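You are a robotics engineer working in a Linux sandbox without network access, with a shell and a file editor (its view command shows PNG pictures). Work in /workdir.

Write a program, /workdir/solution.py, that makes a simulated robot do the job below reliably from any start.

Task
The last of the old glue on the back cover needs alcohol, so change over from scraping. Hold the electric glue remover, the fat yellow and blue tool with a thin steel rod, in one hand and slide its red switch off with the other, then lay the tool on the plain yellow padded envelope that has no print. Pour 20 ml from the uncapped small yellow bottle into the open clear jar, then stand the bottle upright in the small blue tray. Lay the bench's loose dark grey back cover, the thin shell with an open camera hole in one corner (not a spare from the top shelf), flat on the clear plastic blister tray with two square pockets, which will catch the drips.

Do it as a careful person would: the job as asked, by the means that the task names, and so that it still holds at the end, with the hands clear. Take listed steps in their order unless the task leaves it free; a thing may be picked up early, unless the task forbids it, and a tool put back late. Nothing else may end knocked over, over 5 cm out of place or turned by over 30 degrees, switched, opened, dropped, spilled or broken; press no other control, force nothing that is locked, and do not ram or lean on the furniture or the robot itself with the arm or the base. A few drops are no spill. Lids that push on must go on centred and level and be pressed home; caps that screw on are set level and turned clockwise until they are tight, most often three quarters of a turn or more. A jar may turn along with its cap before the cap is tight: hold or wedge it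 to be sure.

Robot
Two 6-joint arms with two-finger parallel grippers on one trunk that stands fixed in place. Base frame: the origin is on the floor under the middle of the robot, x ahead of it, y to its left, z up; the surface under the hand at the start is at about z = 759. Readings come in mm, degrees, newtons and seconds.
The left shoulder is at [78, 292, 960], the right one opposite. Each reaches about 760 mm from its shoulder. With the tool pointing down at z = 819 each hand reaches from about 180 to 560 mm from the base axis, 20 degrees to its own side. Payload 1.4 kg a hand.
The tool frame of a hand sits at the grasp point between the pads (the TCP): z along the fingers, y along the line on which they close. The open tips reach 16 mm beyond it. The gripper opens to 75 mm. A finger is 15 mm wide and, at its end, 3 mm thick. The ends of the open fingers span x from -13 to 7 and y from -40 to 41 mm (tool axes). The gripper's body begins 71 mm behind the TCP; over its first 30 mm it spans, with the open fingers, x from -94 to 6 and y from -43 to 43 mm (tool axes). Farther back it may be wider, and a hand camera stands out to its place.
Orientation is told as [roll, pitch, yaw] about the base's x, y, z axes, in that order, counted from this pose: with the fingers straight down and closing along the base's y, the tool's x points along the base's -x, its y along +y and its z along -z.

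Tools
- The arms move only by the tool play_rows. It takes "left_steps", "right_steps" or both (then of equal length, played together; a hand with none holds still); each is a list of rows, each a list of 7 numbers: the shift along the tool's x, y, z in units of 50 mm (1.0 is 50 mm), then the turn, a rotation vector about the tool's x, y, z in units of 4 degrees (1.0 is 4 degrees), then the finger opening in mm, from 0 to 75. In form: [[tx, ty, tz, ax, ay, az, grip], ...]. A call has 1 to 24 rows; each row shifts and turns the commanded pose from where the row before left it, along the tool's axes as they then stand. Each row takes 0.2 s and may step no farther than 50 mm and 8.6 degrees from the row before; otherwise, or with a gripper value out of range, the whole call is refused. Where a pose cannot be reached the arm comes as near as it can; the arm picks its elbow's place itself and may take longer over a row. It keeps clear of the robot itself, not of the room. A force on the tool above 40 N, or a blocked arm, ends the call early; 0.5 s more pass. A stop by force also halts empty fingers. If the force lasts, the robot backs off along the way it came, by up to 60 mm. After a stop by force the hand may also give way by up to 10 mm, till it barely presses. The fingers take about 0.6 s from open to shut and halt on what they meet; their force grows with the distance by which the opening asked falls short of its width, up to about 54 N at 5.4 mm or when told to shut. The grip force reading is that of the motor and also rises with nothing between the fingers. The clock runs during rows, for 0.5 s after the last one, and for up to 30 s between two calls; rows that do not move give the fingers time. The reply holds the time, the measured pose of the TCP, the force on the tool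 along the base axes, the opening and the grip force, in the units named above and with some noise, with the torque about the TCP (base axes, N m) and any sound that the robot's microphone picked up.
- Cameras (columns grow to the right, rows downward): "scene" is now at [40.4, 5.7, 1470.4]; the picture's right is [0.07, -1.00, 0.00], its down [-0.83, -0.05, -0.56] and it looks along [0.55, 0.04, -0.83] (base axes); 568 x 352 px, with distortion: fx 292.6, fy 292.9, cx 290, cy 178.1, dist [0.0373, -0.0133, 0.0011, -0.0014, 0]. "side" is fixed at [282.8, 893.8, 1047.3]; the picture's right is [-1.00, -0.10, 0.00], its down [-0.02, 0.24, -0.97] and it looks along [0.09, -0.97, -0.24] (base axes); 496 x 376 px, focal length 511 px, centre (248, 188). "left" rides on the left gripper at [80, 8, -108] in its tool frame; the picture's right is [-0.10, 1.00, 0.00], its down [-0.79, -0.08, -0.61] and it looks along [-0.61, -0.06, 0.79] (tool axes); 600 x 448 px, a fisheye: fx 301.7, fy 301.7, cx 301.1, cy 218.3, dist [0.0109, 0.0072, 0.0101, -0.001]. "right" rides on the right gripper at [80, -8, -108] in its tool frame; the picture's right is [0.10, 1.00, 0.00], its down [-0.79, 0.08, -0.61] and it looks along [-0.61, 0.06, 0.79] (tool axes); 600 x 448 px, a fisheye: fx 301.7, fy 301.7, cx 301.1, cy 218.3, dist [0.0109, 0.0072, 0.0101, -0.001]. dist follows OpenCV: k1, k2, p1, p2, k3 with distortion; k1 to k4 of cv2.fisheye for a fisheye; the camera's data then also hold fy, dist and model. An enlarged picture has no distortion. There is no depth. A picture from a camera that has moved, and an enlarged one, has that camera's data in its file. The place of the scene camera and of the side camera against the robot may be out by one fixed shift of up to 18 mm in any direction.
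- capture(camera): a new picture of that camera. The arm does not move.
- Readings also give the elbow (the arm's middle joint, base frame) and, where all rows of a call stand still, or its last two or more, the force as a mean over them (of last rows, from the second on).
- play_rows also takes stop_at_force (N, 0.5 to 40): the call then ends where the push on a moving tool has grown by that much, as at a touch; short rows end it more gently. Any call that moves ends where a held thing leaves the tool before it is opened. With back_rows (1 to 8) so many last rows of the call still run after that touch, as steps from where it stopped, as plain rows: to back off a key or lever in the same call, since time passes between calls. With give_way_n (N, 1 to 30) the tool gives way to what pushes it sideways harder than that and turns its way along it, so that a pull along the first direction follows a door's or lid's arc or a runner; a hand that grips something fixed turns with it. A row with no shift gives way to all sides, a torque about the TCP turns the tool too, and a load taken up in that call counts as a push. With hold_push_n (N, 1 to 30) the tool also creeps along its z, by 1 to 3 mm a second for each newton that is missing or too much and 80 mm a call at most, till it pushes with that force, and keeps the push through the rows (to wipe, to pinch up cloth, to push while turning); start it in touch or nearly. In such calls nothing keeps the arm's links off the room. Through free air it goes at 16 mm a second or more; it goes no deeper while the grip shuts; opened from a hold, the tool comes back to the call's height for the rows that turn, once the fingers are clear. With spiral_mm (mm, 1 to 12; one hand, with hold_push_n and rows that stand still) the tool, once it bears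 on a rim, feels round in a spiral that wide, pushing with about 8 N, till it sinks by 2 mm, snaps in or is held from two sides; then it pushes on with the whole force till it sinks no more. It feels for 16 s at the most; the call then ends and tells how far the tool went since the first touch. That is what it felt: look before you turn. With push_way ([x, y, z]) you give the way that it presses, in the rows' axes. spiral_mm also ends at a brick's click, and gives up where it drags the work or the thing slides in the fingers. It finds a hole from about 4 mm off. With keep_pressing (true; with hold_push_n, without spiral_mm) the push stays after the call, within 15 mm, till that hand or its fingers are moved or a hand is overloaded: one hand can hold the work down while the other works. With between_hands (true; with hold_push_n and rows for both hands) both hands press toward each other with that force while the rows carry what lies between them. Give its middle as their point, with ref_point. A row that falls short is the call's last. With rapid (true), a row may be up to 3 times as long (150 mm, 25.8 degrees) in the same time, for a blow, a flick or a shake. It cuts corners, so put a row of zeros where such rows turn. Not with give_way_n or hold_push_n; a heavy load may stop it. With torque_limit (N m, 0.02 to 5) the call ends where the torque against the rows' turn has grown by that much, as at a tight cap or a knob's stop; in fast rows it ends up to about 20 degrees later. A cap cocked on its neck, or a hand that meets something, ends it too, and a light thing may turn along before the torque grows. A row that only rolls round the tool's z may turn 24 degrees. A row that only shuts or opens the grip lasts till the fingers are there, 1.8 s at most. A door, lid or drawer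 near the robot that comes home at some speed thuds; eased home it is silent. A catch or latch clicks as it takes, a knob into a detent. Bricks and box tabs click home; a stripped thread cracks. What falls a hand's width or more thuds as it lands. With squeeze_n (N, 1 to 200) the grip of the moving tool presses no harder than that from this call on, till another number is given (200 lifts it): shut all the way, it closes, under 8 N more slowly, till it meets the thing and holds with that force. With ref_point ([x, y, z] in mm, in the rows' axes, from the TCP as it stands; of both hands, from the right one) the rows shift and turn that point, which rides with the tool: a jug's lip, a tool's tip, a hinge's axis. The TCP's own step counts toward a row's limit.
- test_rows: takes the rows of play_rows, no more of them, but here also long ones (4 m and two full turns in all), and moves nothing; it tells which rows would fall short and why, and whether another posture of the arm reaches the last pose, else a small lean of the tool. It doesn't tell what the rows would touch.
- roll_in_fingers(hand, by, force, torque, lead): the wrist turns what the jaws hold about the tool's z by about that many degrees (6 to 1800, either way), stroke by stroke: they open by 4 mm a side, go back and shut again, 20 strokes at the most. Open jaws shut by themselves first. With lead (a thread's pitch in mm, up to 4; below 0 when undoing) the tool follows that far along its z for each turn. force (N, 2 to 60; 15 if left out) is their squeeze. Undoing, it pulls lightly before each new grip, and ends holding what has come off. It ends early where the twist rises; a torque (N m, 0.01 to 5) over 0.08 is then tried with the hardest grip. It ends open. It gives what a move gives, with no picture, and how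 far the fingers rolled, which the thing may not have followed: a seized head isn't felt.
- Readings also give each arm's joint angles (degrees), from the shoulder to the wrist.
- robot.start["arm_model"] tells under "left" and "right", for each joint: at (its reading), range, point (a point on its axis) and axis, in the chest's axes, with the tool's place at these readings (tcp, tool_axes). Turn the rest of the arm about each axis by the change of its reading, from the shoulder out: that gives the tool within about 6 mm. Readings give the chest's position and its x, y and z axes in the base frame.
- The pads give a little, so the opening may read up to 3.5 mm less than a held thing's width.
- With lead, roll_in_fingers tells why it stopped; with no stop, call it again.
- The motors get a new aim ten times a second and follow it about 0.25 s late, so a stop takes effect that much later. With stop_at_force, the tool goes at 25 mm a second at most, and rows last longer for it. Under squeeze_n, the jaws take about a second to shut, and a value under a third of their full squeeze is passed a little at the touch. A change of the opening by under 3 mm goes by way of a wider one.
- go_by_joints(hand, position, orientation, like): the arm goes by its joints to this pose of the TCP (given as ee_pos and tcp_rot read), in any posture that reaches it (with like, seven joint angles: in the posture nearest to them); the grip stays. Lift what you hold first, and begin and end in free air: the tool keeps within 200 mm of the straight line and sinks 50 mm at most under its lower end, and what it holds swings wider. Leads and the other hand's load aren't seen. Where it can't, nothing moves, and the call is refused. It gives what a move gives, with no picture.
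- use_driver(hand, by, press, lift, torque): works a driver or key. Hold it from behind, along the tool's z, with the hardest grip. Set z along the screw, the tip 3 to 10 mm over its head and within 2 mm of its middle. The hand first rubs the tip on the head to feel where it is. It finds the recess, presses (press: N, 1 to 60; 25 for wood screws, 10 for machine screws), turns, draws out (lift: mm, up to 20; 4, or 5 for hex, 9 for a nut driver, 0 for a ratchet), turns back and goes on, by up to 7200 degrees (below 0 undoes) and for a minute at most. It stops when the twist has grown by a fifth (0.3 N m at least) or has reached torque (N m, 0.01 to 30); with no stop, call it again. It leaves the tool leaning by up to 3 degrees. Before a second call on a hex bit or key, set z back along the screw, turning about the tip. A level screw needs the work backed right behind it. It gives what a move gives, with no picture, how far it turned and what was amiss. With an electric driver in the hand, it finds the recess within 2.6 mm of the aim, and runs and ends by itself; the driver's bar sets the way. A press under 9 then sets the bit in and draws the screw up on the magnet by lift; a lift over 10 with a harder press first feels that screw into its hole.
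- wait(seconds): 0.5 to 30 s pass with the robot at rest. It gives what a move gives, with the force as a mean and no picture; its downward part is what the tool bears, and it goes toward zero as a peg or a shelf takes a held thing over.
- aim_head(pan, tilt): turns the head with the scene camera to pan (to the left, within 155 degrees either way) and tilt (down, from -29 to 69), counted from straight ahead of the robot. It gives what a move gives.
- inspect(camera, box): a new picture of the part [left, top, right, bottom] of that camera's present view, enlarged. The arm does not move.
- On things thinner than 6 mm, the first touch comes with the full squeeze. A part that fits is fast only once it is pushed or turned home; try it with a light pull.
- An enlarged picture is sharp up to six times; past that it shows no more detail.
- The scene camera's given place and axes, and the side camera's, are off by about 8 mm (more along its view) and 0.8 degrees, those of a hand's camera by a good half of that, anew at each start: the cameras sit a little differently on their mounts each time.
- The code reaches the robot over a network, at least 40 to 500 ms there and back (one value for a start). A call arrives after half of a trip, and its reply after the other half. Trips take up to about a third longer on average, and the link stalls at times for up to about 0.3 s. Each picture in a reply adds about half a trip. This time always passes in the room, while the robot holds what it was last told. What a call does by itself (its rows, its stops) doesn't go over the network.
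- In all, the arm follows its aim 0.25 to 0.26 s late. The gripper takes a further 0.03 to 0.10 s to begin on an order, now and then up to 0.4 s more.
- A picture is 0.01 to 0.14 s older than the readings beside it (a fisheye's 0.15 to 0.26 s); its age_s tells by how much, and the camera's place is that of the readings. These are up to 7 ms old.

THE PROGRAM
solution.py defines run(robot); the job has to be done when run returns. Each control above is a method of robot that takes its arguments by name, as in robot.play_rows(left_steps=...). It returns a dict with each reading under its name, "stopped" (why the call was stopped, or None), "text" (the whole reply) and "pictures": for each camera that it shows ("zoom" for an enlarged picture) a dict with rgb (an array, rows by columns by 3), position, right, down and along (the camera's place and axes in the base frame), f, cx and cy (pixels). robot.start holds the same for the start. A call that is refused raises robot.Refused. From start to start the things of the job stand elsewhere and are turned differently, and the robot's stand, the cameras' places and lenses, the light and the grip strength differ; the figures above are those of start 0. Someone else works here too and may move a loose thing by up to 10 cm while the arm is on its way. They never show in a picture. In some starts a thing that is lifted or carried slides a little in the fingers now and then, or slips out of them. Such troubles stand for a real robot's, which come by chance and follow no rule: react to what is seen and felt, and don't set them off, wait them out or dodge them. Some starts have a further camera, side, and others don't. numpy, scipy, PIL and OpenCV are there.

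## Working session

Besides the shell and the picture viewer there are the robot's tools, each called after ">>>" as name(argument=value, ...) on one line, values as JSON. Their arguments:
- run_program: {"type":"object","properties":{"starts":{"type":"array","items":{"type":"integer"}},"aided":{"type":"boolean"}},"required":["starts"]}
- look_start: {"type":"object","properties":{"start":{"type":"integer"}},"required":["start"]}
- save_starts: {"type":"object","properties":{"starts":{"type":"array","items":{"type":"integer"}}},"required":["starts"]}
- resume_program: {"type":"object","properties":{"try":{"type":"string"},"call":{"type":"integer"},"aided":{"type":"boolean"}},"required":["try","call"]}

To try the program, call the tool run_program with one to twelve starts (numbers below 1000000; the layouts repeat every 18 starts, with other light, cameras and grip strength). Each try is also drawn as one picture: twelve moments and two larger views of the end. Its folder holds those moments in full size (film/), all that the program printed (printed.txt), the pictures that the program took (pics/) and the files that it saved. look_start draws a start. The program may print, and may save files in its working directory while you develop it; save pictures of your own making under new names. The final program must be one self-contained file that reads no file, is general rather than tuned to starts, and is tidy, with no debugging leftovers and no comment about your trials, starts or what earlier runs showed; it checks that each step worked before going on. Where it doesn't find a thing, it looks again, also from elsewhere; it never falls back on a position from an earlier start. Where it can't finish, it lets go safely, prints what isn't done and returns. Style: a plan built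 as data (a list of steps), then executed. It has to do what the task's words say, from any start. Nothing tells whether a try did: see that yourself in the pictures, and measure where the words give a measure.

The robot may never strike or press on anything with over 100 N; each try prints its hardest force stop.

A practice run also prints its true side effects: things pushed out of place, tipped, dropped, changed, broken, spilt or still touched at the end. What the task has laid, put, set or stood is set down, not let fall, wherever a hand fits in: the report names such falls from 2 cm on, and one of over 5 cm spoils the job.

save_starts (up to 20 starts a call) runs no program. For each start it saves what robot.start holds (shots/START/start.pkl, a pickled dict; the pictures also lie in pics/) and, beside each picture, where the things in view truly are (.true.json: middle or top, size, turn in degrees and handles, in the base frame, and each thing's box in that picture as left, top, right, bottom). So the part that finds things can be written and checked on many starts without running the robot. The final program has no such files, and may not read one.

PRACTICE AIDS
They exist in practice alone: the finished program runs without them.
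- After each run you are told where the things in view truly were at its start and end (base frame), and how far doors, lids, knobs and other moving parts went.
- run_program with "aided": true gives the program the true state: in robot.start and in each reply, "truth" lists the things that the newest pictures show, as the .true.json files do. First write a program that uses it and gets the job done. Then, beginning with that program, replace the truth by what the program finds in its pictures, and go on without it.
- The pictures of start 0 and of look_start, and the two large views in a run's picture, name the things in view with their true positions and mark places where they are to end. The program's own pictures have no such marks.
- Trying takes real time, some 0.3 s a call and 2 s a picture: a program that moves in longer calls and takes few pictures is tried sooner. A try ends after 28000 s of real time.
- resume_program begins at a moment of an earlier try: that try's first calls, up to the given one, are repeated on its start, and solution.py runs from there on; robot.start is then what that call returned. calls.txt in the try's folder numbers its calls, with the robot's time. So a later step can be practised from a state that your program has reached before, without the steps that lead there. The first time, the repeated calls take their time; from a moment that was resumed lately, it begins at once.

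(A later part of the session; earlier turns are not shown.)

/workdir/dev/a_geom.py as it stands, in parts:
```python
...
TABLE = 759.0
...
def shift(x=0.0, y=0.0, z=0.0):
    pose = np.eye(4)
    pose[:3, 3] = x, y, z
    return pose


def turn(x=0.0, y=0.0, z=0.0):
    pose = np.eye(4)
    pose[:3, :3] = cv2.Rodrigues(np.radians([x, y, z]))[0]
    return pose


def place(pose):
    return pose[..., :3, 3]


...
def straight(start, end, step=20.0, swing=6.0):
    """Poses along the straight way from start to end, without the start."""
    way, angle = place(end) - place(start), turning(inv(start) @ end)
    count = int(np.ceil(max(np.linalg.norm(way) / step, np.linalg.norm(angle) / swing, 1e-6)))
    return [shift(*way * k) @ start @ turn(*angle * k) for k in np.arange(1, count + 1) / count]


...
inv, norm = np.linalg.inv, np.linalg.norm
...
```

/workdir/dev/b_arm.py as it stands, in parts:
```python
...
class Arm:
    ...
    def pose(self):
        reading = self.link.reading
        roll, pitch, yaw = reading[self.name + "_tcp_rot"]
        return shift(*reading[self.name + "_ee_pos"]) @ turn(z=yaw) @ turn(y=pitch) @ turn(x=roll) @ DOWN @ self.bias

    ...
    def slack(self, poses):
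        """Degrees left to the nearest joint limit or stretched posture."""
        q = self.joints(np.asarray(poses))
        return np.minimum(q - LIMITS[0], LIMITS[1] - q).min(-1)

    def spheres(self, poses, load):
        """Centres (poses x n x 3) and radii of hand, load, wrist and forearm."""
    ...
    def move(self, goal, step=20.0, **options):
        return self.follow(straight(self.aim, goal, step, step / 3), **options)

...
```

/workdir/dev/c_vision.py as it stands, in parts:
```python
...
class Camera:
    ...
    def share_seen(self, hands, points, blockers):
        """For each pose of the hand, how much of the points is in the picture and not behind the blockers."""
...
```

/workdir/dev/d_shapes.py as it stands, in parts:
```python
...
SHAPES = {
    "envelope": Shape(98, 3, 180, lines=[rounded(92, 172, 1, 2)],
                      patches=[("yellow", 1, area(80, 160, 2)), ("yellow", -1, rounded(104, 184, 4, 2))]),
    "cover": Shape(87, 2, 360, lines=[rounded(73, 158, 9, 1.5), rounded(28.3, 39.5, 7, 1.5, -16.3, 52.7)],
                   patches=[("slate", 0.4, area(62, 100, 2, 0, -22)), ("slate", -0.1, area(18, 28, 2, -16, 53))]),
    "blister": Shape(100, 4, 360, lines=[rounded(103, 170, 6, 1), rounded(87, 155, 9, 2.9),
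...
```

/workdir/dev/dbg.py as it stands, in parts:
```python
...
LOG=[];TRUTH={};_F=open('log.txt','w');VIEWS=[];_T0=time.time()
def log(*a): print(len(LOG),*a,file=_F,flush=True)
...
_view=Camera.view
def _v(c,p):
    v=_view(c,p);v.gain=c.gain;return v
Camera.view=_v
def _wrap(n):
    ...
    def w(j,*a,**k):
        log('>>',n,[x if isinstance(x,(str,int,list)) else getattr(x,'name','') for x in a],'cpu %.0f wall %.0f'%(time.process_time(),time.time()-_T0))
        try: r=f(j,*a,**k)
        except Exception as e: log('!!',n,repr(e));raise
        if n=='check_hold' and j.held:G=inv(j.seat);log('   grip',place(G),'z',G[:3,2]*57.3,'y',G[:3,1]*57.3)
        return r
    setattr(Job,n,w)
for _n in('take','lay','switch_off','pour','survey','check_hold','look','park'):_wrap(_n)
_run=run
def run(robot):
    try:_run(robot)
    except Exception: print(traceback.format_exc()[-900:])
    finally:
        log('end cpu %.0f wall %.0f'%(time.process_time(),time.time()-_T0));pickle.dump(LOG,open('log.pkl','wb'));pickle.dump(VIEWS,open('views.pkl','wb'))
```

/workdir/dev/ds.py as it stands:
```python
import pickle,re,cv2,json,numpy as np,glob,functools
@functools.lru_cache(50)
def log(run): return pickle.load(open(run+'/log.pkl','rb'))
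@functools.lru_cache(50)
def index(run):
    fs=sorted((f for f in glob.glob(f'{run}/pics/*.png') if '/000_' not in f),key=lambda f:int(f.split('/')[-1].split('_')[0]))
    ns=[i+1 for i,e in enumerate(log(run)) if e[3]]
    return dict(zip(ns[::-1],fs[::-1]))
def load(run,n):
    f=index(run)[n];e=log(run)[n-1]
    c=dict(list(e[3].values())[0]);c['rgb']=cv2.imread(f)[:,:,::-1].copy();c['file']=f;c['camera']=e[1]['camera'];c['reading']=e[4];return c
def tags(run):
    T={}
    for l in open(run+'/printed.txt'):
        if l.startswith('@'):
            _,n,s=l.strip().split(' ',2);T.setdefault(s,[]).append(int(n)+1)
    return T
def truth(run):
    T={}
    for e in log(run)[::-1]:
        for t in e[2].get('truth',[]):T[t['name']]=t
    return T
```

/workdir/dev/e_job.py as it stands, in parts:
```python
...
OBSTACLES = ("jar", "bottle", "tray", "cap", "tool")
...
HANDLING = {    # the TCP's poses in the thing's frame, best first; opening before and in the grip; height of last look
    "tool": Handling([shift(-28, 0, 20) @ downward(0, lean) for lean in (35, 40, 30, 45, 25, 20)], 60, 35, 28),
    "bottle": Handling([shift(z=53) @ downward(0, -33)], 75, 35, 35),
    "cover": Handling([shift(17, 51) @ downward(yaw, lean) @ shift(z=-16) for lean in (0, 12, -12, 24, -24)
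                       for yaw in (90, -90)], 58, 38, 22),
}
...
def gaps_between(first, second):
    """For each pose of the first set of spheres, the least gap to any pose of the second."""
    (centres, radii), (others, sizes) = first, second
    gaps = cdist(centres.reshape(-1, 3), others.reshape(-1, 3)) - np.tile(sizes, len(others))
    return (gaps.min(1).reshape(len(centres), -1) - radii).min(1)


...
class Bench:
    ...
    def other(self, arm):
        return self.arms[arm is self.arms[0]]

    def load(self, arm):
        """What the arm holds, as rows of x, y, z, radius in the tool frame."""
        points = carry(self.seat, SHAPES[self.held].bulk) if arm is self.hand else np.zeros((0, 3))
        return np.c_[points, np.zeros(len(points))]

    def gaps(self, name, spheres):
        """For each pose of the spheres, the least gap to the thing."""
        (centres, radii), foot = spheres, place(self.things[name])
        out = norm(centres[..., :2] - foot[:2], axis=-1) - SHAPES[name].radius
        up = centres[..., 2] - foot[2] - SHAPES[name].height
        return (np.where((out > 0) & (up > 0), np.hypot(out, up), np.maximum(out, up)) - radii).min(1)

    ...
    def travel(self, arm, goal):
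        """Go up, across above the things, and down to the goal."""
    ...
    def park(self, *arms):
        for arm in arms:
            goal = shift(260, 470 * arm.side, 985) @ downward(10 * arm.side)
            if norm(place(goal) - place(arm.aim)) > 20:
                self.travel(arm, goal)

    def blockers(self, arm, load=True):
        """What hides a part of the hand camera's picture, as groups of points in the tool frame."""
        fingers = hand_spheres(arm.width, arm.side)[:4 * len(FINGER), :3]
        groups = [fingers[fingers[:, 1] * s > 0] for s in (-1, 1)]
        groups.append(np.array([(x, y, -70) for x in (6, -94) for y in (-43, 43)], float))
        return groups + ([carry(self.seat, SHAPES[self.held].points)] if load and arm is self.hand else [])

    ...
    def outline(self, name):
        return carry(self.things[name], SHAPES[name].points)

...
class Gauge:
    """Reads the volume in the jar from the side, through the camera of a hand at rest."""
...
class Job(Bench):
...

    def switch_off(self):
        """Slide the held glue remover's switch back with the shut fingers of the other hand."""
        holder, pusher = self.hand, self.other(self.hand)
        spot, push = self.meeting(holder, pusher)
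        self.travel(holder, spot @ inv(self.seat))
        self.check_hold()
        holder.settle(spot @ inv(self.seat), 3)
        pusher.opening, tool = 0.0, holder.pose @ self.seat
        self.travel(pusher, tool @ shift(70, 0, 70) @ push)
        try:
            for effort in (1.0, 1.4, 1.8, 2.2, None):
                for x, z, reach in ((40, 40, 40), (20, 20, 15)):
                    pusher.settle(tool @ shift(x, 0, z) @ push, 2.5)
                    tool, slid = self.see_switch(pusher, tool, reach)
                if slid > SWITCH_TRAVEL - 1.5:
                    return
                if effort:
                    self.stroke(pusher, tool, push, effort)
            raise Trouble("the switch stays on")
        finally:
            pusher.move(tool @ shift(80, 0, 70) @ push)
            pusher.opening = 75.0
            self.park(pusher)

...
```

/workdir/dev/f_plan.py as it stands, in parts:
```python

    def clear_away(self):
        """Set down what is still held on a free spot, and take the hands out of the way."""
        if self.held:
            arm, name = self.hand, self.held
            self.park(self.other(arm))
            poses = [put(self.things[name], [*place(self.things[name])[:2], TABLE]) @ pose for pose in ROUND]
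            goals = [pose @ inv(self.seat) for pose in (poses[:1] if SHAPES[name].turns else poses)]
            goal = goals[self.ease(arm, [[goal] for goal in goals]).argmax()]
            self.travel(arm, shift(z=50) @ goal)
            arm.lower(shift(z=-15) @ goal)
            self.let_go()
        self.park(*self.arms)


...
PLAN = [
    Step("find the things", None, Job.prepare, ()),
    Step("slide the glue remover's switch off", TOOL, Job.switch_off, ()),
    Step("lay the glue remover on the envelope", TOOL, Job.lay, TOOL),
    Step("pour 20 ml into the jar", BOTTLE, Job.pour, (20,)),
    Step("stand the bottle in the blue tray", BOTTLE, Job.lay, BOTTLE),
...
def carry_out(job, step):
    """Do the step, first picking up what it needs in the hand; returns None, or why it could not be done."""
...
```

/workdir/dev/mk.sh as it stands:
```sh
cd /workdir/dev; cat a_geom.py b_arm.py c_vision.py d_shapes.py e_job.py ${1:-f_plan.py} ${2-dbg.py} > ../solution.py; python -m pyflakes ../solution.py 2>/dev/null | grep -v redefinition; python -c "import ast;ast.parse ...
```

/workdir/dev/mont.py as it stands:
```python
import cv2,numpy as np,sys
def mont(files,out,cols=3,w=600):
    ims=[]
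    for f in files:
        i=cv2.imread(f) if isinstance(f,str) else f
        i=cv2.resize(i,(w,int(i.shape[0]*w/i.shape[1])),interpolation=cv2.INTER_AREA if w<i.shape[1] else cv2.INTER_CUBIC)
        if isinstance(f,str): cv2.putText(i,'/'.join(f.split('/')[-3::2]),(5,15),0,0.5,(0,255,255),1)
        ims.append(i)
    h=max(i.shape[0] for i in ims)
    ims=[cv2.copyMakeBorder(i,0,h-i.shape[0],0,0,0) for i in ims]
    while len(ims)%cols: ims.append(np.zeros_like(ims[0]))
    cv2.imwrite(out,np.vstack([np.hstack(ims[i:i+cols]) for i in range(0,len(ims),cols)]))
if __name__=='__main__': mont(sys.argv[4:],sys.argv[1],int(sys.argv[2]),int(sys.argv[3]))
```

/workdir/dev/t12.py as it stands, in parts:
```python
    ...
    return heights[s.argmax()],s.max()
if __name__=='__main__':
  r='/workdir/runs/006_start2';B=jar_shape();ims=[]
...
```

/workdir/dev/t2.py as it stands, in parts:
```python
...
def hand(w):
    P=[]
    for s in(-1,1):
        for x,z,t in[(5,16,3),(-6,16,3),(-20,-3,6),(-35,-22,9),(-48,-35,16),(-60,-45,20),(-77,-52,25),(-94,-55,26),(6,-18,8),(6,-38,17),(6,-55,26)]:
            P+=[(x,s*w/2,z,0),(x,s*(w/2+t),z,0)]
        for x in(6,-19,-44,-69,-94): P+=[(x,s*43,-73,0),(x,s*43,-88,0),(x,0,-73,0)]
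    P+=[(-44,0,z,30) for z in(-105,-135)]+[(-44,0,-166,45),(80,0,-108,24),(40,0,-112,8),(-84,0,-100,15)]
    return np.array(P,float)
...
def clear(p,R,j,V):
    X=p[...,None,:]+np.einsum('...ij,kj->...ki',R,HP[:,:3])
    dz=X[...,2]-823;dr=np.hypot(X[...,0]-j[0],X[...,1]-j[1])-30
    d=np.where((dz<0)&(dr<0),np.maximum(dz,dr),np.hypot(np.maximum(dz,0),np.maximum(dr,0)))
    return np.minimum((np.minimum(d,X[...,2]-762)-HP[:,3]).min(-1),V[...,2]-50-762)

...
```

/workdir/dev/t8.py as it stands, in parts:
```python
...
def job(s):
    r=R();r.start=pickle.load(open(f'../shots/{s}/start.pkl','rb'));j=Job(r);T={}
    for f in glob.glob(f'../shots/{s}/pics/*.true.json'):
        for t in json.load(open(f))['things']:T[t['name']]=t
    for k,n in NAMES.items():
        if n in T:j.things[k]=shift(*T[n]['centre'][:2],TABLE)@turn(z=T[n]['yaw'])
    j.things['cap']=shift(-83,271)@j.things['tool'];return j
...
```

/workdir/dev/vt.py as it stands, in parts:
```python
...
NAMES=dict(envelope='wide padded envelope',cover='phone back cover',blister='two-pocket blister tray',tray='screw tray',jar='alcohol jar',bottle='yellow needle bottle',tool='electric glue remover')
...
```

```bash
cd /workdir/dev; cat > sim.py <<'EOF'
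"""kinematic dry run with perfect perception: python sim.py [jitter seed]"""
import sys,pickle,json,glob,inspect as _i
from vt import *
exec(open('e_job.py').read()+open('f_plan.py').read())
class R:
    class Refused(Exception):pass
    def wait(s,seconds): s.t+=seconds;return dict(t=s.t)
def job(s):
    r=R();r.t=0;r.start=pickle.load(open(f'../shots/{s}/start.pkl','rb'));j=Job(r);T={}
    for f in glob.glob(f'../shots/{s}/pics/*.true.json'):
        for t in json.load(open(f))['things']:T[t['name']]=t
    for k,n in NAMES.items():
        if n in T:j.things[k]=shift(*T[n]['centre'][:2],TABLE)@turn(z=T[n]['yaw'])
    j.things['cap']=shift(-83,271)@j.things['tool'];j.all=T
    for a in j.arms:a.true=a.aim
    return j
_pose=Arm.pose.fget
Arm.pose=property(lambda a:getattr(a,'true',None) if hasattr(a,'true') else _pose(a))
Arm.width=property(lambda a:HANDLING[J.held].width if J.hand is a else a.opening)
def note(k,v,who):
    if k not in W or v<W[k][0]:W[k]=(v,who)
def follow(a,path,opening=None,**o):
    if opening is not None:a.opening=float(opening)
    path=[p for b,c in zip([a.aim,*path],path) for p in straight(b,c,15,4)];P=np.array(path)
    st=[f.function for f in _i.stack(0)[1:8]];step=next((f for f in st if f in('take','lay','switch_off','pour','prepare','clear_away')),'?')
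    who=step+':'+str(J.held)+':'+'/'.join(f for f in st[:st.index(step)] if f not in('move',))[:22] if step!='?' else '?'
    o=a.opening;a.opening=max(a.width,0) if J.hand is a else o;S=a.spheres(P,J.load(a));a.opening=o
    b=J.other(a);note('slack',a.slack(P).min(),who);W['rows']=(W.get('rows',(0,))[0]+len(P),'')
    if 'stroke' not in st and not(step=='switch_off' and 'settle' in st):note('arms',gaps_between(S,b.spheres(b.pose[None],J.load(b))).min(),who)
    for n in OBSTACLES:
        if n!=J.held and n in J.things and not(n==CUR[0] and ('settle' in st or 'let_go' in st or 'grip' in st)) and not(n=='tray' and CUR[0]=='bottle' and step=='lay'):note('room',J.gaps(n,S).min(),who+'>'+n)
    if 'travel' in st:note('low',(S[0][...,2]-S[1]).min()-TABLE,who)
    if J.held=='bottle' and J.hand is a and 'meter' not in st:note('tilt',-np.degrees(np.arccos((P@J.seat)[:,2,2].min().clip(max=1))),who)
    a.aim=a.true=path[-1]
    if 'meter' in st: J.link.reading['t']+=2;J.vol=max(getattr(J,'vol',0),2.2*(np.degrees(np.arccos((a.true@J.seat)[2,2].clip(max=1)))-78))
    return True
Arm.follow=follow
def lower(a,g,press=4):a.move(g);return 0
Arm.lower=lower
Job.prepare=lambda j:j.park(*j.arms);PLAN[0]=PLAN[0]._replace(action=lambda j:prepare(j))
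def prepare(j):j.park(*j.arms)
def spot(j,arm,name,*a,**k):
    s=j.cameras[arm].share_seen(arm.pose[None],j.outline(name),j.blockers(arm))[0];f=_i.stack(0)[1].function
    if f in('look','meter','take'):note('seen',100*s,f+':'+name)
    return True
Job.spot=spot;Job.check_hold=lambda j:None
def see(j,p,t,r):j.n=getattr(j,'n',0)+1;return t,6*(j.n>2)
Job.see_switch=see
class G:
    def read(s):J.link.reading['t']+=.5;return 60+getattr(J,'vol',0)
def watch(j,w,post):
    j.travel(w,post);W['post']=(norm(place(post@j.cameras[w].seat)-place(j.things['jar'])),'slack%.0f'%w.slack(post[None])[0]);return G()
Job.watch=watch
_take=Job.take
def take(j,n,t):CUR[0]=n;_take(j,n,t);W['hands']=(0,W.get('hands',(0,''))[1]+j.hand.name[0])
Job.take=take
if __name__=='__main__':
  jit=float(sys.argv[1]) if len(sys.argv)>1 else 0;rng=np.random.default_rng(int(sys.argv[2]) if len(sys.argv)>2 else 0)
  for s in (map(int,sys.argv[3:]) if len(sys.argv)>3 else range(18)):
    J=job(s);W={};CUR=[None];t0=time.time()
    if len(J.things)<8:print(s,'missing',set(SHAPES)-set(J.things));continue
    for n in J.things:J.things[n]=shift(*rng.normal(size=2)*jit)@J.things[n]
    for step in PLAN:
        r=carry_out(J,step)
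        if r:print('  NOT',step.text,r)
    ok=dict(slack=4,arms=30,room=18,low=25,tilt=-45,seen=55)
    print(s,'%.0fs'%(time.time()-t0),' '.join('%s=%.0f%s'%(k,v[0],'(%s)'%v[1] if v[0]<ok.get(k,999) and v[1] else '') for k,v in W.items() if k!='rows'))
EOF
python sim.py 2>&1 | tail -40
```

```text
0 4s slack=-1(prepare:None:travel/park) arms=25(switch_off:tool:) room=16(pour:bottle:tilt_by/meter>jar) low=57 seen=75 hands=0(llr) tilt=-35 post=345(slack23)
1 3s slack=-1(prepare:None:travel/park) arms=25(switch_off:tool:) room=16(pour:bottle:tilt_by/meter>jar) low=57 seen=51(look:blister) hands=0(llr) tilt=-29 post=345(slack24)
2 4s slack=-2(prepare:None:travel/park) arms=25(switch_off:tool:) room=16(pour:bottle:tilt_by/meter>jar) low=57 seen=56 hands=0(llr) tilt=-31 post=345(slack32)
3 4s slack=-2(prepare:None:travel/park) arms=25(switch_off:tool:) room=16(pour:bottle:tilt_by/meter>jar) low=57 seen=67 hands=0(lrr) tilt=-29 post=345(slack22)
4 4s slack=-0(pour:bottle:travel/look) arms=25(switch_off:tool:) room=16(pour:bottle:tilt_by/meter>jar) low=57 seen=33(look:blister) hands=0(llr) tilt=-39 post=345(slack31)
5 4s slack=0(pour:bottle:travel/look) arms=25(switch_off:tool:) room=10(lay:None:grip/let_go>jar) low=57 seen=59 hands=0(llr) tilt=-32 post=345(slack42)
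6 4s slack=0(pour:bottle:travel/look) arms=25(switch_off:tool:) room=16(pour:bottle:tilt_by/meter>jar) low=57 seen=53(look:blister) hands=0(llr) tilt=-28 post=345(slack22)
7 3s slack=-1(prepare:None:travel/park) arms=25(switch_off:tool:) room=10(take:None:settle>jar) low=57 seen=53(look:blister) hands=0(llr) tilt=-25 post=485(slack29)
8 4s slack=-1(prepare:None:travel/park) arms=25(switch_off:tool:) room=16(pour:bottle:tilt_by/meter>jar) low=57 seen=75 hands=0(llr) tilt=-29 post=345(slack12)
9 3s slack=-1(prepare:None:travel/park) arms=25(switch_off:tool:) room=16(pour:bottle:tilt_by/meter>jar) low=57 seen=30(look:blister) hands=0(llr) tilt=-31 post=345(slack29)
10 4s slack=-0(pour:bottle:travel/look) arms=25(switch_off:tool:) room=16(pour:bottle:tilt_by/meter>jar) low=57 seen=58 hands=0(llr) tilt=-34 post=345(slack16)
11 4s slack=1(prepare:None:travel/park) arms=25(switch_off:tool:) room=16(pour:bottle:tilt_by/meter>jar) low=57 seen=77 hands=0(lrr) tilt=-25 post=345(slack26)
12 5s slack=0(lay:cover:travel/look) arms=25(switch_off:tool:) room=16(pour:bottle:tilt_by/meter>jar) low=57 seen=58 hands=0(llr) tilt=-31 post=345(slack19)
13 4s slack=-1(prepare:None:travel/park) arms=25(switch_off:tool:) room=16(pour:bottle:tilt_by/meter>jar) low=57 seen=59 hands=0(llr) tilt=-31 post=345(slack22)
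14 4s slack=-1(prepare:None:travel/park) arms=25(switch_off:tool:) room=8(take:None:settle>jar) low=57 seen=51(look:blister) hands=0(llr) tilt=-35 post=485(slack24)
15 4s slack=1(prepare:None:travel/park) arms=25(switch_off:tool:) room=14(take:bottle:grip>tray) low=57 seen=58 hands=0(lrr) tilt=-25 post=345(slack40)
16 4s slack=-1(prepare:None:travel/park) arms=25(switch_off:tool:) room=16(pour:bottle:tilt_by/meter>jar) low=57 seen=53(look:blister) hands=0(llr) tilt=-30 post=345(slack28)
17 4s slack=-0(pour:bottle:travel/look) arms=25(switch_off:tool:) room=16(pour:bottle:tilt_by/meter>jar) low=57 seen=57 hands=0(llr) tilt=-30 post=345(slack40)
```

```bash
cd /workdir/dev; python - <<'EOF'
s=open('dbg.py').read()
s=s.replace("def _v(c,p):\n    v=_view(c,p)","def _v(c,*p):\n    v=_view(c,*p)")
s=s.replace("for _n in('take','lay','switch_off','pour','survey','check_hold','look','park'):_wrap(_n)",
"""for _n in('take','lay','switch_off','pour','survey','check_hold','look','park','meter','sweep','clear_away','prepare'):_wrap(_n)
PLAN=[s._replace(action=getattr(Job,s.action.__name__)) for s in PLAN]
_ss=Job.see_switch
def _s2(j,*a):
    t,s=_ss(j,*a);log('switch %.1f'%s);return t,s
Job.see_switch=_s2
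_low=Arm.lower
def _l2(a,*p):
    h=_low(a,*p);log('lowered %.1f'%h);return h
Arm.lower=_l2
_line=Gauge.line;_read=Gauge.read;_L=[];_J=[]
def _li(g,v,*a):
    r=_line(g,v,*a);_L.append('%.2f(%.2f)'%r);g.v=v;return r
def _rd(g):
    _L.clear();j=_J[0]
    try:r=_read(g)
    except Trouble:log('gauge failed',_L);raise
    v=g.v;VIEWS.append(dict(n=len(LOG),name='gauge',pose=v.pose,focal=v.focal,centre=v.centre,P=v.pose@g.jar,m=r,gain=v.gain,clear=cv2.imencode('.png',(v.clear*255).astype(np.uint8))[1]))
    B=j.hand.pose@j.seat;log('gauge %.2f'%(r-(j.first_volume or 0)),*_L,'tilt %.1f'%np.degrees(np.arccos(B[2,2])),'t',j.link.reading['t']);j.last=r-(j.first_volume or 0);return r
Gauge.line=_li;Gauge.read=_rd
_init=Job.__init__
def _i2(j,r):_J.append(j);_init(j,r)
Job.__init__=_i2""")
s=s.replace("except Exception as e: log('!!',n,repr(e));raise","except Exception as e:\n            log('!!',n,repr(e))\n            if n in('take','lay','switch_off','pour'):print(len(LOG),n,e)\n            raise")
s=s.replace("        log('end cpu","        print('ml %.1f'%getattr(_J[0],'last',-1),'calls',len(LOG));log('end cpu")
open('dbg.py','w').write(s)
EOF
sh mk.sh
```

```text
(no output)
```

>>> run_program(starts=[2,7,3])

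```text
start 2: the program ran to its end; ended at 505 s after 343 calls; force stops 0; side effects: none; picture: runs/007_start2/film.png
truly, at the start (base frame, mm): electric glue remover middle [583.0, 179.0, 772.0], turned -38.0 degrees; wide padded envelope middle [360.0, 312.0, 761.0], turned -32.0 degrees; yellow needle bottle middle [357.0, -78.0, 806.0], turned -57.0 degrees; alcohol jar middle [413.0, 49.0, 791.0], turned -117.0 degrees; screw tray middle [277.0, 31.0, 765.0], turned 13.0 degrees; phone back cover middle [305.0, -244.0, 760.0], turned -28.0 degrees; two-pocket blister tray middle [451.0, -220.0, 761.0], turned 178.0 degrees; charging cable middle [585.0, -351.0, 762.0]; replacement screen middle [658.0, -207.0, 761.0], turned -29.0 degrees; clamping rubber band middle [695.0, -295.0, 766.0]; rubber-banded phone middle [695.0, -295.0, 766.0], turned -24.0 degrees; charging plug middle [596.0, -49.0, 767.0], turned -9.0 degrees; glue tube cap middle [730.0, -430.0, 773.0], turned -90.0 degrees; glue tube middle [740.0, -167.0, 772.0], turned -66.0 degrees; SIM tray middle [691.0, -66.0, 763.0], turned -103.0 degrees; green screwdriver middle [773.0, -192.0, 766.0], turned 99.0 degrees
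truly, at the end (base frame, mm): electric glue remover middle [371.0, 309.0, 774.0], turned 60.0 degrees; wide padded envelope middle [362.0, 311.0, 760.0], turned -31.0 degrees; yellow needle bottle middle [275.0, 31.0, 809.0], turned 146.0 degrees; alcohol jar middle [413.0, 49.0, 791.0], turned -117.0 degrees; screw tray middle [277.0, 30.0, 765.0], turned 13.0 degrees; phone back cover middle [459.0, -232.0, 764.0], turned 0.0 degrees; two-pocket blister tray middle [458.0, -223.0, 761.0], turned 179.0 degrees; glue remover rod middle [409.0, 376.0, 775.0], turned to 627189.7 degrees (shut 0.0, open 360.0); needle cap middle [500.0, 450.0, 783.0], turned -90.0 degrees; jar lid middle [500.0, 550.0, 765.0], turned -90.0 degrees; charging cable middle [586.0, -352.0, 762.0]
truly, parts that move: glue remover switch slides from 0 (shut) to 6 (open) mm: 6 at the start, -0 to 6 on the way, 0 at the end; screwdriver swivel turns from 0 (shut) to 360 (open) degrees: 0 at the start, 0 to 0 on the way, 0 at the end; glue remover rod turns from 0 (shut) to 360 (open) degrees: 290920 at the start, 290920 to 627190 on the way, 627190 at the end; charging port slides from 0 (shut) to 0 (open) mm: -0 at the start, -0 to -0 on the way, -0 at the end
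238 pour only 4 ml could be poured
35 ml were poured instead of 20
ml 35.4 calls 343

start 7: the program ran to its end; ended at 1331 s after 470 calls; force stops 0; side effects: glue remover tipped; picture: runs/007_start7/film.png
truly, at the start (base frame, mm): electric glue remover middle [633.0, 229.0, 772.0], turned -38.0 degrees; glue remover switch middle [632.0, 229.0, 787.0], slid to 6.0 (shut 0.0, open 6.0); wide padded envelope middle [422.0, 407.0, 761.0], turned -51.0 degrees; yellow needle bottle middle [352.0, 24.0, 806.0], turned -68.0 degrees; alcohol jar middle [516.0, 210.0, 791.0], turned -64.0 degrees; screw tray middle [362.0, 143.0, 765.0], turned 140.0 degrees; phone back cover middle [350.0, -132.0, 760.0], turned -75.0 degrees; two-pocket blister tray middle [503.0, -211.0, 761.0], turned -8.0 degrees; charging cable middle [635.0, -301.0, 762.0]; replacement screen middle [708.0, -157.0, 761.0], turned -29.0 degrees; clamping rubber band middle [745.0, -245.0, 766.0]; rubber-banded phone middle [745.0, -245.0, 766.0], turned -24.0 degrees; glue tube cap middle [780.0, -380.0, 773.0], turned -90.0 degrees; charging plug middle [646.0, 1.0, 767.0], turned -9.0 degrees; charging board middle [702.0, -45.0, 761.0], turned -94.0 degrees; glue tube middle [790.0, -117.0, 772.0], turned -66.0 degrees
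truly, at the end (base frame, mm): electric glue remover middle [628.0, 240.0, 777.0], turned -42.0 degrees; glue remover switch middle [636.0, 250.0, 783.0], slid to 6.0 (shut 0.0, open 6.0); wide padded envelope middle [422.0, 407.0, 761.0], turned -51.0 degrees; yellow needle bottle middle [364.0, 140.0, 809.0], turned -44.0 degrees; alcohol jar middle [516.0, 210.0, 791.0], turned -64.0 degrees; screw tray middle [362.0, 143.0, 765.0], turned 140.0 degrees; phone back cover middle [506.0, -209.0, 764.0], turned 171.0 degrees; two-pocket blister tray middle [504.0, -210.0, 761.0], turned -8.0 degrees; needle cap middle [550.0, 500.0, 783.0], turned -90.0 degrees; jar lid middle [550.0, 600.0, 765.0], turned -90.0 degrees
truly, parts that move: glue remover switch slides from 0 (shut) to 6 (open) mm: 6 at the start, 6 to 6 on the way, 6 at the end; screwdriver swivel turns from 0 (shut) to 360 (open) degrees: 0 at the start, 0 to 0 on the way, 0 at the end; glue remover rod turns from 0 (shut) to 360 (open) degrees: 267788 at the start, 267788 to 6.81894e+06 on the way, 6.81894e+06 at the end; charging port slides from 0 (shut) to 0 (open) mm: -0 at the start, -0 to -0 on the way, -0 at the end; vacuum switch slides from 0 (shut) to 8 (open) mm: -0 at the start, -0 to -0 on the way, -0 at the end; separator mains switch slides from 0 (shut) to 8 (open) mm: 8 at the start, 8 to 8 on the way, 8 at the end
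30 take the tool is not in the hand
36 take the tool is not where it was seen
60 take the tool is not to be seen
84 take the tool is not to be seen
108 take the tool is not to be seen
Not done: slide the glue remover's switch off (the tool is not to be seen)
132 take the tool is not to be seen
156 take the tool is not to be seen
180 take the tool is not to be seen
204 take the tool is not to be seen
228 take the tool is not to be seen
Not done: lay the glue remover on the envelope (the tool is not to be seen)
294 pour the level in the jar cannot be read
ml 20.3 calls 470

start 3: the program ran to its end; ended at 366 s after 267 calls; force stops 0; side effects: none; picture: runs/007_start3/film.png
truly, at the start (base frame, mm): electric glue remover middle [583.0, 179.0, 772.0], turned -38.0 degrees; glue remover switch middle [582.0, 179.0, 787.0], slid to 6.0 (shut 0.0, open 6.0); wide padded envelope middle [347.0, 313.0, 761.0], turned 78.0 degrees; yellow needle bottle middle [428.0, -133.0, 806.0], turned 128.0 degrees; alcohol jar middle [360.0, 147.0, 791.0], turned 82.0 degrees; screw tray middle [389.0, 3.0, 765.0], turned -169.0 degrees; phone back cover middle [303.0, -103.0, 760.0], turned 72.0 degrees; two-pocket blister tray middle [478.0, -288.0, 761.0], turned -91.0 degrees; charging cable middle [586.0, -347.0, 763.0]; replacement screen middle [658.0, -207.0, 761.0], turned -29.0 degrees; clamping rubber band middle [695.0, -295.0, 766.0]; rubber-banded phone middle [695.0, -295.0, 766.0], turned -24.0 degrees; charging plug middle [596.0, -49.0, 767.0], turned -9.0 degrees; charging board middle [652.0, -95.0, 761.0], turned -94.0 degrees; glue tube cap middle [730.0, -430.0, 773.0], turned -90.0 degrees; glue tube middle [740.0, -167.0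, 772.0], turned -66.0 degrees
truly, at the end (base frame, mm): electric glue remover middle [348.0, 312.0, 774.0], turned -27.0 degrees; glue remover switch middle [342.0, 315.0, 789.0], slid to 0.0 (shut 0.0, open 6.0); wide padded envelope middle [349.0, 309.0, 760.0], turned 78.0 degrees; yellow needle bottle middle [393.0, 5.0, 809.0], turned 155.0 degrees; alcohol jar middle [360.0, 147.0, 791.0], turned 82.0 degrees; screw tray middle [390.0, 3.0, 765.0], turned -169.0 degrees; phone back cover middle [481.0, -298.0, 767.0], turned 89.0 degrees; two-pocket blister tray middle [479.0, -291.0, 761.0], turned -90.0 degrees; needle cap middle [500.0, 450.0, 783.0], turned -90.0 degrees; glue remover rod middle [417.0, 276.0, 775.0], turned to 575147.0 degrees (shut 0.0, open 360.0); jar lid middle [500.0, 550.0, 765.0], turned -90.0 degrees; charging cable middle [590.0, -346.0, 767.0]
truly, parts that move: glue remover switch slides from 0 (shut) to 6 (open) mm: 6 at the start, -0 to 6 on the way, 0 at the end; screwdriver swivel turns from 0 (shut) to 360 (open) degrees: 0 at the start, 0 to 0 on the way, 0 at the end; glue remover rod turns from 0 (shut) to 360 (open) degrees: 270377 at the start, 270377 to 575147 on the way, 575147 at the end; charging port slides from 0 (shut) to 0 (open) mm: -0 at the start, -0 to -0 on the way, -0 at the end
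ml 19.7 calls 267
```

```bash
cd /workdir/runs; awk '/>> pour/,/>> lay/' 007_start2/log.txt | grep -E "gauge|!!|#|>> (pour|meter)|watch" | cut -c1-110 | awk 'NR<70'
```

```text
107 >> pour [20] cpu 79 wall 321
114 see jar watch 0.86 [407.8  61.2 755.9] tilt [1.6 0. ] yaw 17.1 ('d', [0.8, 9.8, 2.2])
115 >> meter ['', '', 20] cpu 83 wall 351
116 gauge 59.01 0.29(0.73) 24.00(0.47) tilt 24.4 t 224.4
117 gauge 59.16 0.30(0.73) 24.07(0.47) tilt 24.4 t 224.4
118 gauge 0.22 0.32(0.72) 24.14(0.46) tilt 24.4 t 224.4
124 gauge 0.97 1.25(0.58) 25.38(0.38) tilt 34.7 t 233.7
126 gauge 4.02 0.15(0.55) 25.50(0.35) tilt 36.2 t 236.2
128 gauge -1.94 0.25(0.55) 23.20(0.36) tilt 37.4 t 237.9
130 gauge -2.07 0.34(0.56) 23.25(0.37) tilt 38.7 t 239.6
132 gauge -2.13 0.37(0.55) 23.25(0.37) tilt 40.5 t 241.3
134 gauge -2.41 0.54(0.56) 23.31(0.38) tilt 42.0 t 243.1
136 gauge -2.06 0.65(0.54) 23.56(0.35) tilt 43.6 t 244.9
138 gauge -2.44 0.81(0.55) 23.57(0.36) tilt 44.8 t 246.7
140 gauge -2.27 0.85(0.54) 23.67(0.36) tilt 46.1 t 248.4
142 gauge -2.85 1.20(0.53) 23.79(0.36) tilt 47.8 t 250.1
144 gauge -3.45 1.20(0.53) 23.55(0.36) tilt 49.1 t 251.8
146 gauge -2.39 1.21(0.52) 23.99(0.37) tilt 50.5 t 253.6
148 gauge -3.02 1.22(0.51) 23.74(0.36) tilt 52.2 t 255.3
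150 gauge -2.86 1.21(0.51) 23.80(0.38) tilt 53.4 t 257.0
152 gauge -2.43 1.17(0.50) 23.93(0.37) tilt 55.3 t 258.8
154 gauge -2.10 1.14(0.49) 24.03(0.38) tilt 56.3 t 260.5
156 gauge -2.02 1.14(0.49) 24.06(0.38) tilt 58.2 t 262.2
158 gauge -1.75 1.22(0.47) 24.25(0.35) tilt 59.6 t 264.0
160 gauge -1.19 1.23(0.47) 24.49(0.35) tilt 60.9 t 265.7
162 gauge -1.88 1.23(0.47) 24.21(0.36) tilt 62.6 t 267.4
164 gauge -1.71 1.22(0.45) 24.27(0.36) tilt 64.2 t 269.1
166 gauge -1.39 1.23(0.46) 24.40(0.36) tilt 65.5 t 270.9
168 gauge -1.20 1.27(0.46) 24.52(0.36) tilt 67.1 t 272.6
170 gauge -1.51 1.32(0.46) 24.45(0.34) tilt 68.8 t 274.3
172 gauge -1.16 1.28(0.45) 24.55(0.34) tilt 70.2 t 276.1
174 gauge -0.62 1.32(0.45) 24.80(0.34) tilt 71.6 t 277.8
176 gauge -0.69 1.25(0.45) 24.71(0.34) tilt 73.0 t 279.5
178 gauge -1.05 1.32(0.44) 24.63(0.34) tilt 74.5 t 281.2
180 gauge -0.62 1.33(0.45) 24.81(0.34) tilt 76.0 t 282.9
182 gauge -0.31 1.33(0.45) 24.94(0.33) tilt 77.6 t 284.8
184 gauge 0.08 1.29(0.43) 25.05(0.33) tilt 79.0 t 286.5
186 gauge 0.10 1.33(0.44) 25.10(0.33) tilt 80.4 t 288.2
188 gauge -0.47 1.31(0.39) 24.86(0.41) tilt 82.0 t 290.0
190 gauge 0.06 1.23(0.39) 24.99(0.38) tilt 83.5 t 291.7
192 gauge -0.46 1.34(0.44) 24.89(0.33) tilt 85.2 t 293.4
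194 gauge 0.93 0.71(0.41) 24.82(0.33) tilt 86.7 t 295.2
196 gauge -0.95 1.33(0.38) 24.68(0.32) tilt 88.2 t 296.9
198 gauge -0.86 1.33(0.38) 24.71(0.33) tilt 89.5 t 298.6
200 gauge 5.45 -1.27(0.39) 24.65(0.34) tilt 91.1 t 300.4
202 gauge 5.33 -1.12(0.41) 24.75(0.32) tilt 91.1 t 302.4
204 gauge -0.23 1.25(0.40) 24.89(0.34) tilt 92.5 t 304.1
206 gauge 5.87 -1.12(0.41) 24.98(0.33) tilt 94.0 t 305.8
208 gauge 5.87 -1.16(0.41) 24.93(0.33) tilt 94.0 t 307.8
210 gauge 5.46 -1.08(0.42) 24.85(0.33) tilt 95.7 t 309.6
212 gauge 5.74 -1.03(0.41) 25.01(0.32) tilt 97.0 t 311.3
214 gauge 6.01 -1.03(0.44) 25.12(0.33) tilt 98.8 t 313.0
216 gauge 6.43 -1.15(0.43) 25.17(0.34) tilt 100.0 t 314.7
218 gauge 5.84 -0.95(0.43) 25.14(0.33) tilt 101.8 t 316.5
220 gauge 5.96 -0.88(0.42) 25.25(0.32) tilt 103.1 t 318.2
222 gauge 4.90 -0.82(0.41) 24.88(0.28) tilt 104.7 t 319.9
224 gauge 5.32 -0.89(0.38) 24.98(0.26) tilt 106.1 t 321.6
226 gauge 4.76 -0.71(0.41) 24.94(0.28) tilt 107.8 t 323.3
228 gauge 4.88 -0.74(0.42) 24.95(0.28) tilt 109.2 t 325.1
230 gauge 5.31 -0.58(0.44) 25.29(0.32) tilt 110.6 t 326.8
232 gauge 4.85 -0.33(0.44) 25.35(0.31) tilt 112.3 t 328.5
234 gauge 6.42 -0.58(0.41) 25.73(0.26) tilt 114.0 t 330.3
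236 gauge 3.88 -0.39(0.41) 24.91(0.27) tilt 115.3 t 332.1
237 !! meter Trouble('only 4 ml could be poured')
238 !! pour Trouble('only 4 ml could be poured')
238 >> pour [20] cpu 89 wall 724
244 see jar watch 0.78 [409.9  61.1 754.8] tilt [ 1.6 -0.3] yaw 23.6 ('d', [-3.2, 6.2, 6.9])
245 >> meter ['', '', 20] cpu 93 wall 763
246 gauge 34.57 0.44(0.70) 38.06(0.51) tilt 23.9 t 355.8
```

```bash
cd /workdir/runs; awk '/>> take/,/>> sweep/' 007_start7/log.txt | head -42 | cut -c1-170; python ../dev/mont.py /tmp/a.png 3 480 $(ls 007_start7/v0[1-3]*_tool.jpg | head -6)
```

```text
13 >> take ['tool', 'envelope'] cpu 51 wall 94
13 >> park ['right'] cpu 51 wall 94
13 >> look ['left', 'tool', ''] cpu 51 wall 94
14    mv l travel 11 at [593.6 269.1 912. ] lag [-2.2  2.9  3. ] [0.5 0.2 0.7] F [-6.9, 0.5, 0.0] w 59.9 0.1 t 41.8
15 see tool spot 0.97 [639.8 229.7 770.9] tilt [-2.3  0.1] yaw -40.4 ('d', [-17.3, 11.7, 11.9])
16    mv l settle 3 at [614.7 251.5 868.9] lag [1.6 4.2 7.5] [ 0.3 -0.4  0.7] F [-1.2, 0.1, 1.1] w 59.9 0.1 t 45.5
17    mv l settle 1 at [611.8 247.6 856.7] lag [0.3 3.4 4.1] [ 0.2 -0.5  0.4] F [2.8, 0.5, 1.4] w 59.9 0.0 t 46.3
18    mv l settle 1 at [612.5 247.9 857.2] lag [0.1 3.3 2.5] [ 0.2 -0.5  0.3] F [-11.8, -0.4, -0.7] w 59.9 0.2 t 47.2
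19 see tool spot 0.97 [634.2 228.7 768.4] tilt [-0.5 -0.3] yaw -40.4 ('d', [0.1, -1.2, -0.6])
20    mv l settle 2 at [614.3 246.5 826.6] lag [2.3 3.2 8.6] [-0.1 -0.7  0.1] F [-0.4, 0.1, 2.0] w 59.9 0.0 t 50.0
21    mv l settle 1 at [611.  245.3 817.4] lag [0.9 2.1 8.7] [-0.2 -0.4 -0.3] F [0.3, 1.0, 1.5] w 59.9 0.1 t 50.8
22 see tool spot 0.94 [633.4 227.5 767.7] tilt [-0.2  0.2] yaw -40.1 ('d', [-0.1, -0.7, -0.7])
23    mv l settle 1 at [611.4 244.9 809.2] lag [0.6 1.3 7.6] [-0.2 -0.2 -0.4] F [-0.3, 0.5, 1.4] w 59.9 0.1 t 53.2
24    mv l settle 3 at [613.9 244.3 790.3] lag [ 2.7 -0.   8.2] [-0.  -0.6 -0.2] F [-6.1, 0.8, 2.1] w 59.9 0.0 t 54.5
25    mv l settle 1 at [612.4 245.5 787.3] lag [ 3.1 -0.1  7.7] [ 0.  -0.7 -0.1] F [0.0, 0.4, 1.2] w 59.9 0.0 t 55.4
26    mv l grip 3 at [611.5 245.3 785.7] lag [ 2.2 -0.3  6.1] [ 0.  -0.7 -0.1] F [4.4, 0.8, 2.3] w 34.7 55.0 t 57.0
27    mv l take 5 at [603.4 246.1 789.2] lag [ -5.9   0.5 -15.4] [ 0.2  1.8 -0. ] F [-2.9, 0.2, -2.2] w 34.7 54.9 t 58.7
27 >> check_hold [] cpu 56 wall 148
28 see tool check_hold 0.83 [625.5 227.4 768.7] tilt [2.1 0.3] yaw -39.3 
28    grip [-29.5  -0.1  19.8] z [ 28.2  -0.1 -49.9] y [ 0.6 57.3  0.2]
29    mv l take 4 at [606.8 245.  842.2] lag [ -2.5  -0.6 -12.4] [0.2 1.  0. ] F [0.2, -0.4, -2.2] w 4.6 0.1 t 60.6
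29 >> check_hold [] cpu 56 wall 153
30    mv l grip 3 at [606.7 245.1 842.9] lag [ -2.6  -0.5 -11.7] [ 0.1  0.9 -0.1] F [4.2, 0.0, -1.4] w 75.2 0.1 t 62.3
30 !! check_hold Trouble('the tool is not in the hand')
30 !! take Trouble('the tool is not in the hand')
30 >> take ['tool', 'envelope'] cpu 56 wall 155
30 >> park ['right'] cpu 56 wall 155
30 >> look ['left', 'tool', ''] cpu 56 wall 155
31    mv l travel 3 at [568.1 274.  903.4] lag [-0.7 -1.7 -5.6] [0.3 1.2 0.2] F [10.1, -0.4, 0.3] w 59.8 0.1 t 63.7
32 see tool spot 0.42 [670.4 205.6 737.5] tilt [-4.   2.7] yaw -45.7 ('d', [41.2, -20.7, -21.5])
33 see tool spot 0.23 [610.  249.6 777.1] tilt [-2.3 -1.1] yaw -45.4 ('d', [-19.2, 23.3, 18.1])
34    mv l travel 6 at [646.7 289.9 913.8] lag [ 1.2 -0.6  4.8] [ 0.4 -0.5  0.2] F [-16.2, -1.1, -3.1] w 59.8 0.0 t 76.9
35 see tool spot 0.42 [636.  234.2 762.2] tilt [0.9 2.6] yaw -44.9 ('d', [6.8, 7.9, 3.2])
36 see tool spot 0.46 [638.  231.3 759. ] tilt [-0.8  0.8] yaw -45.2 ('d', [8.8, 5.0, -0.0])
36 !! look Trouble('the tool is not where it was seen')
36 !! take Trouble('the tool is not where it was seen')
36 >> take ['tool', 'envelope'] cpu 78 wall 204
36 >> park ['left', 'right'] cpu 78 wall 204
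37    mv l travel 11 at [262.5 469.1 985.1] lag [ 2.5 -0.9  0.1] [-0.2 -0.2 -0.8] F [4.4, 4.1, 1.5] w 59.8 0.1 t 91.3
37 >> survey [['tool']] cpu 78 wall 213
43 see tool survey 0.39 [657.8 229.5 761.8] tilt [-1.   2.6] yaw -51.8 ('d', [207.8, 199.5, 2.8])
43 >> sweep ['tool'] cpu 95 wall 236
```

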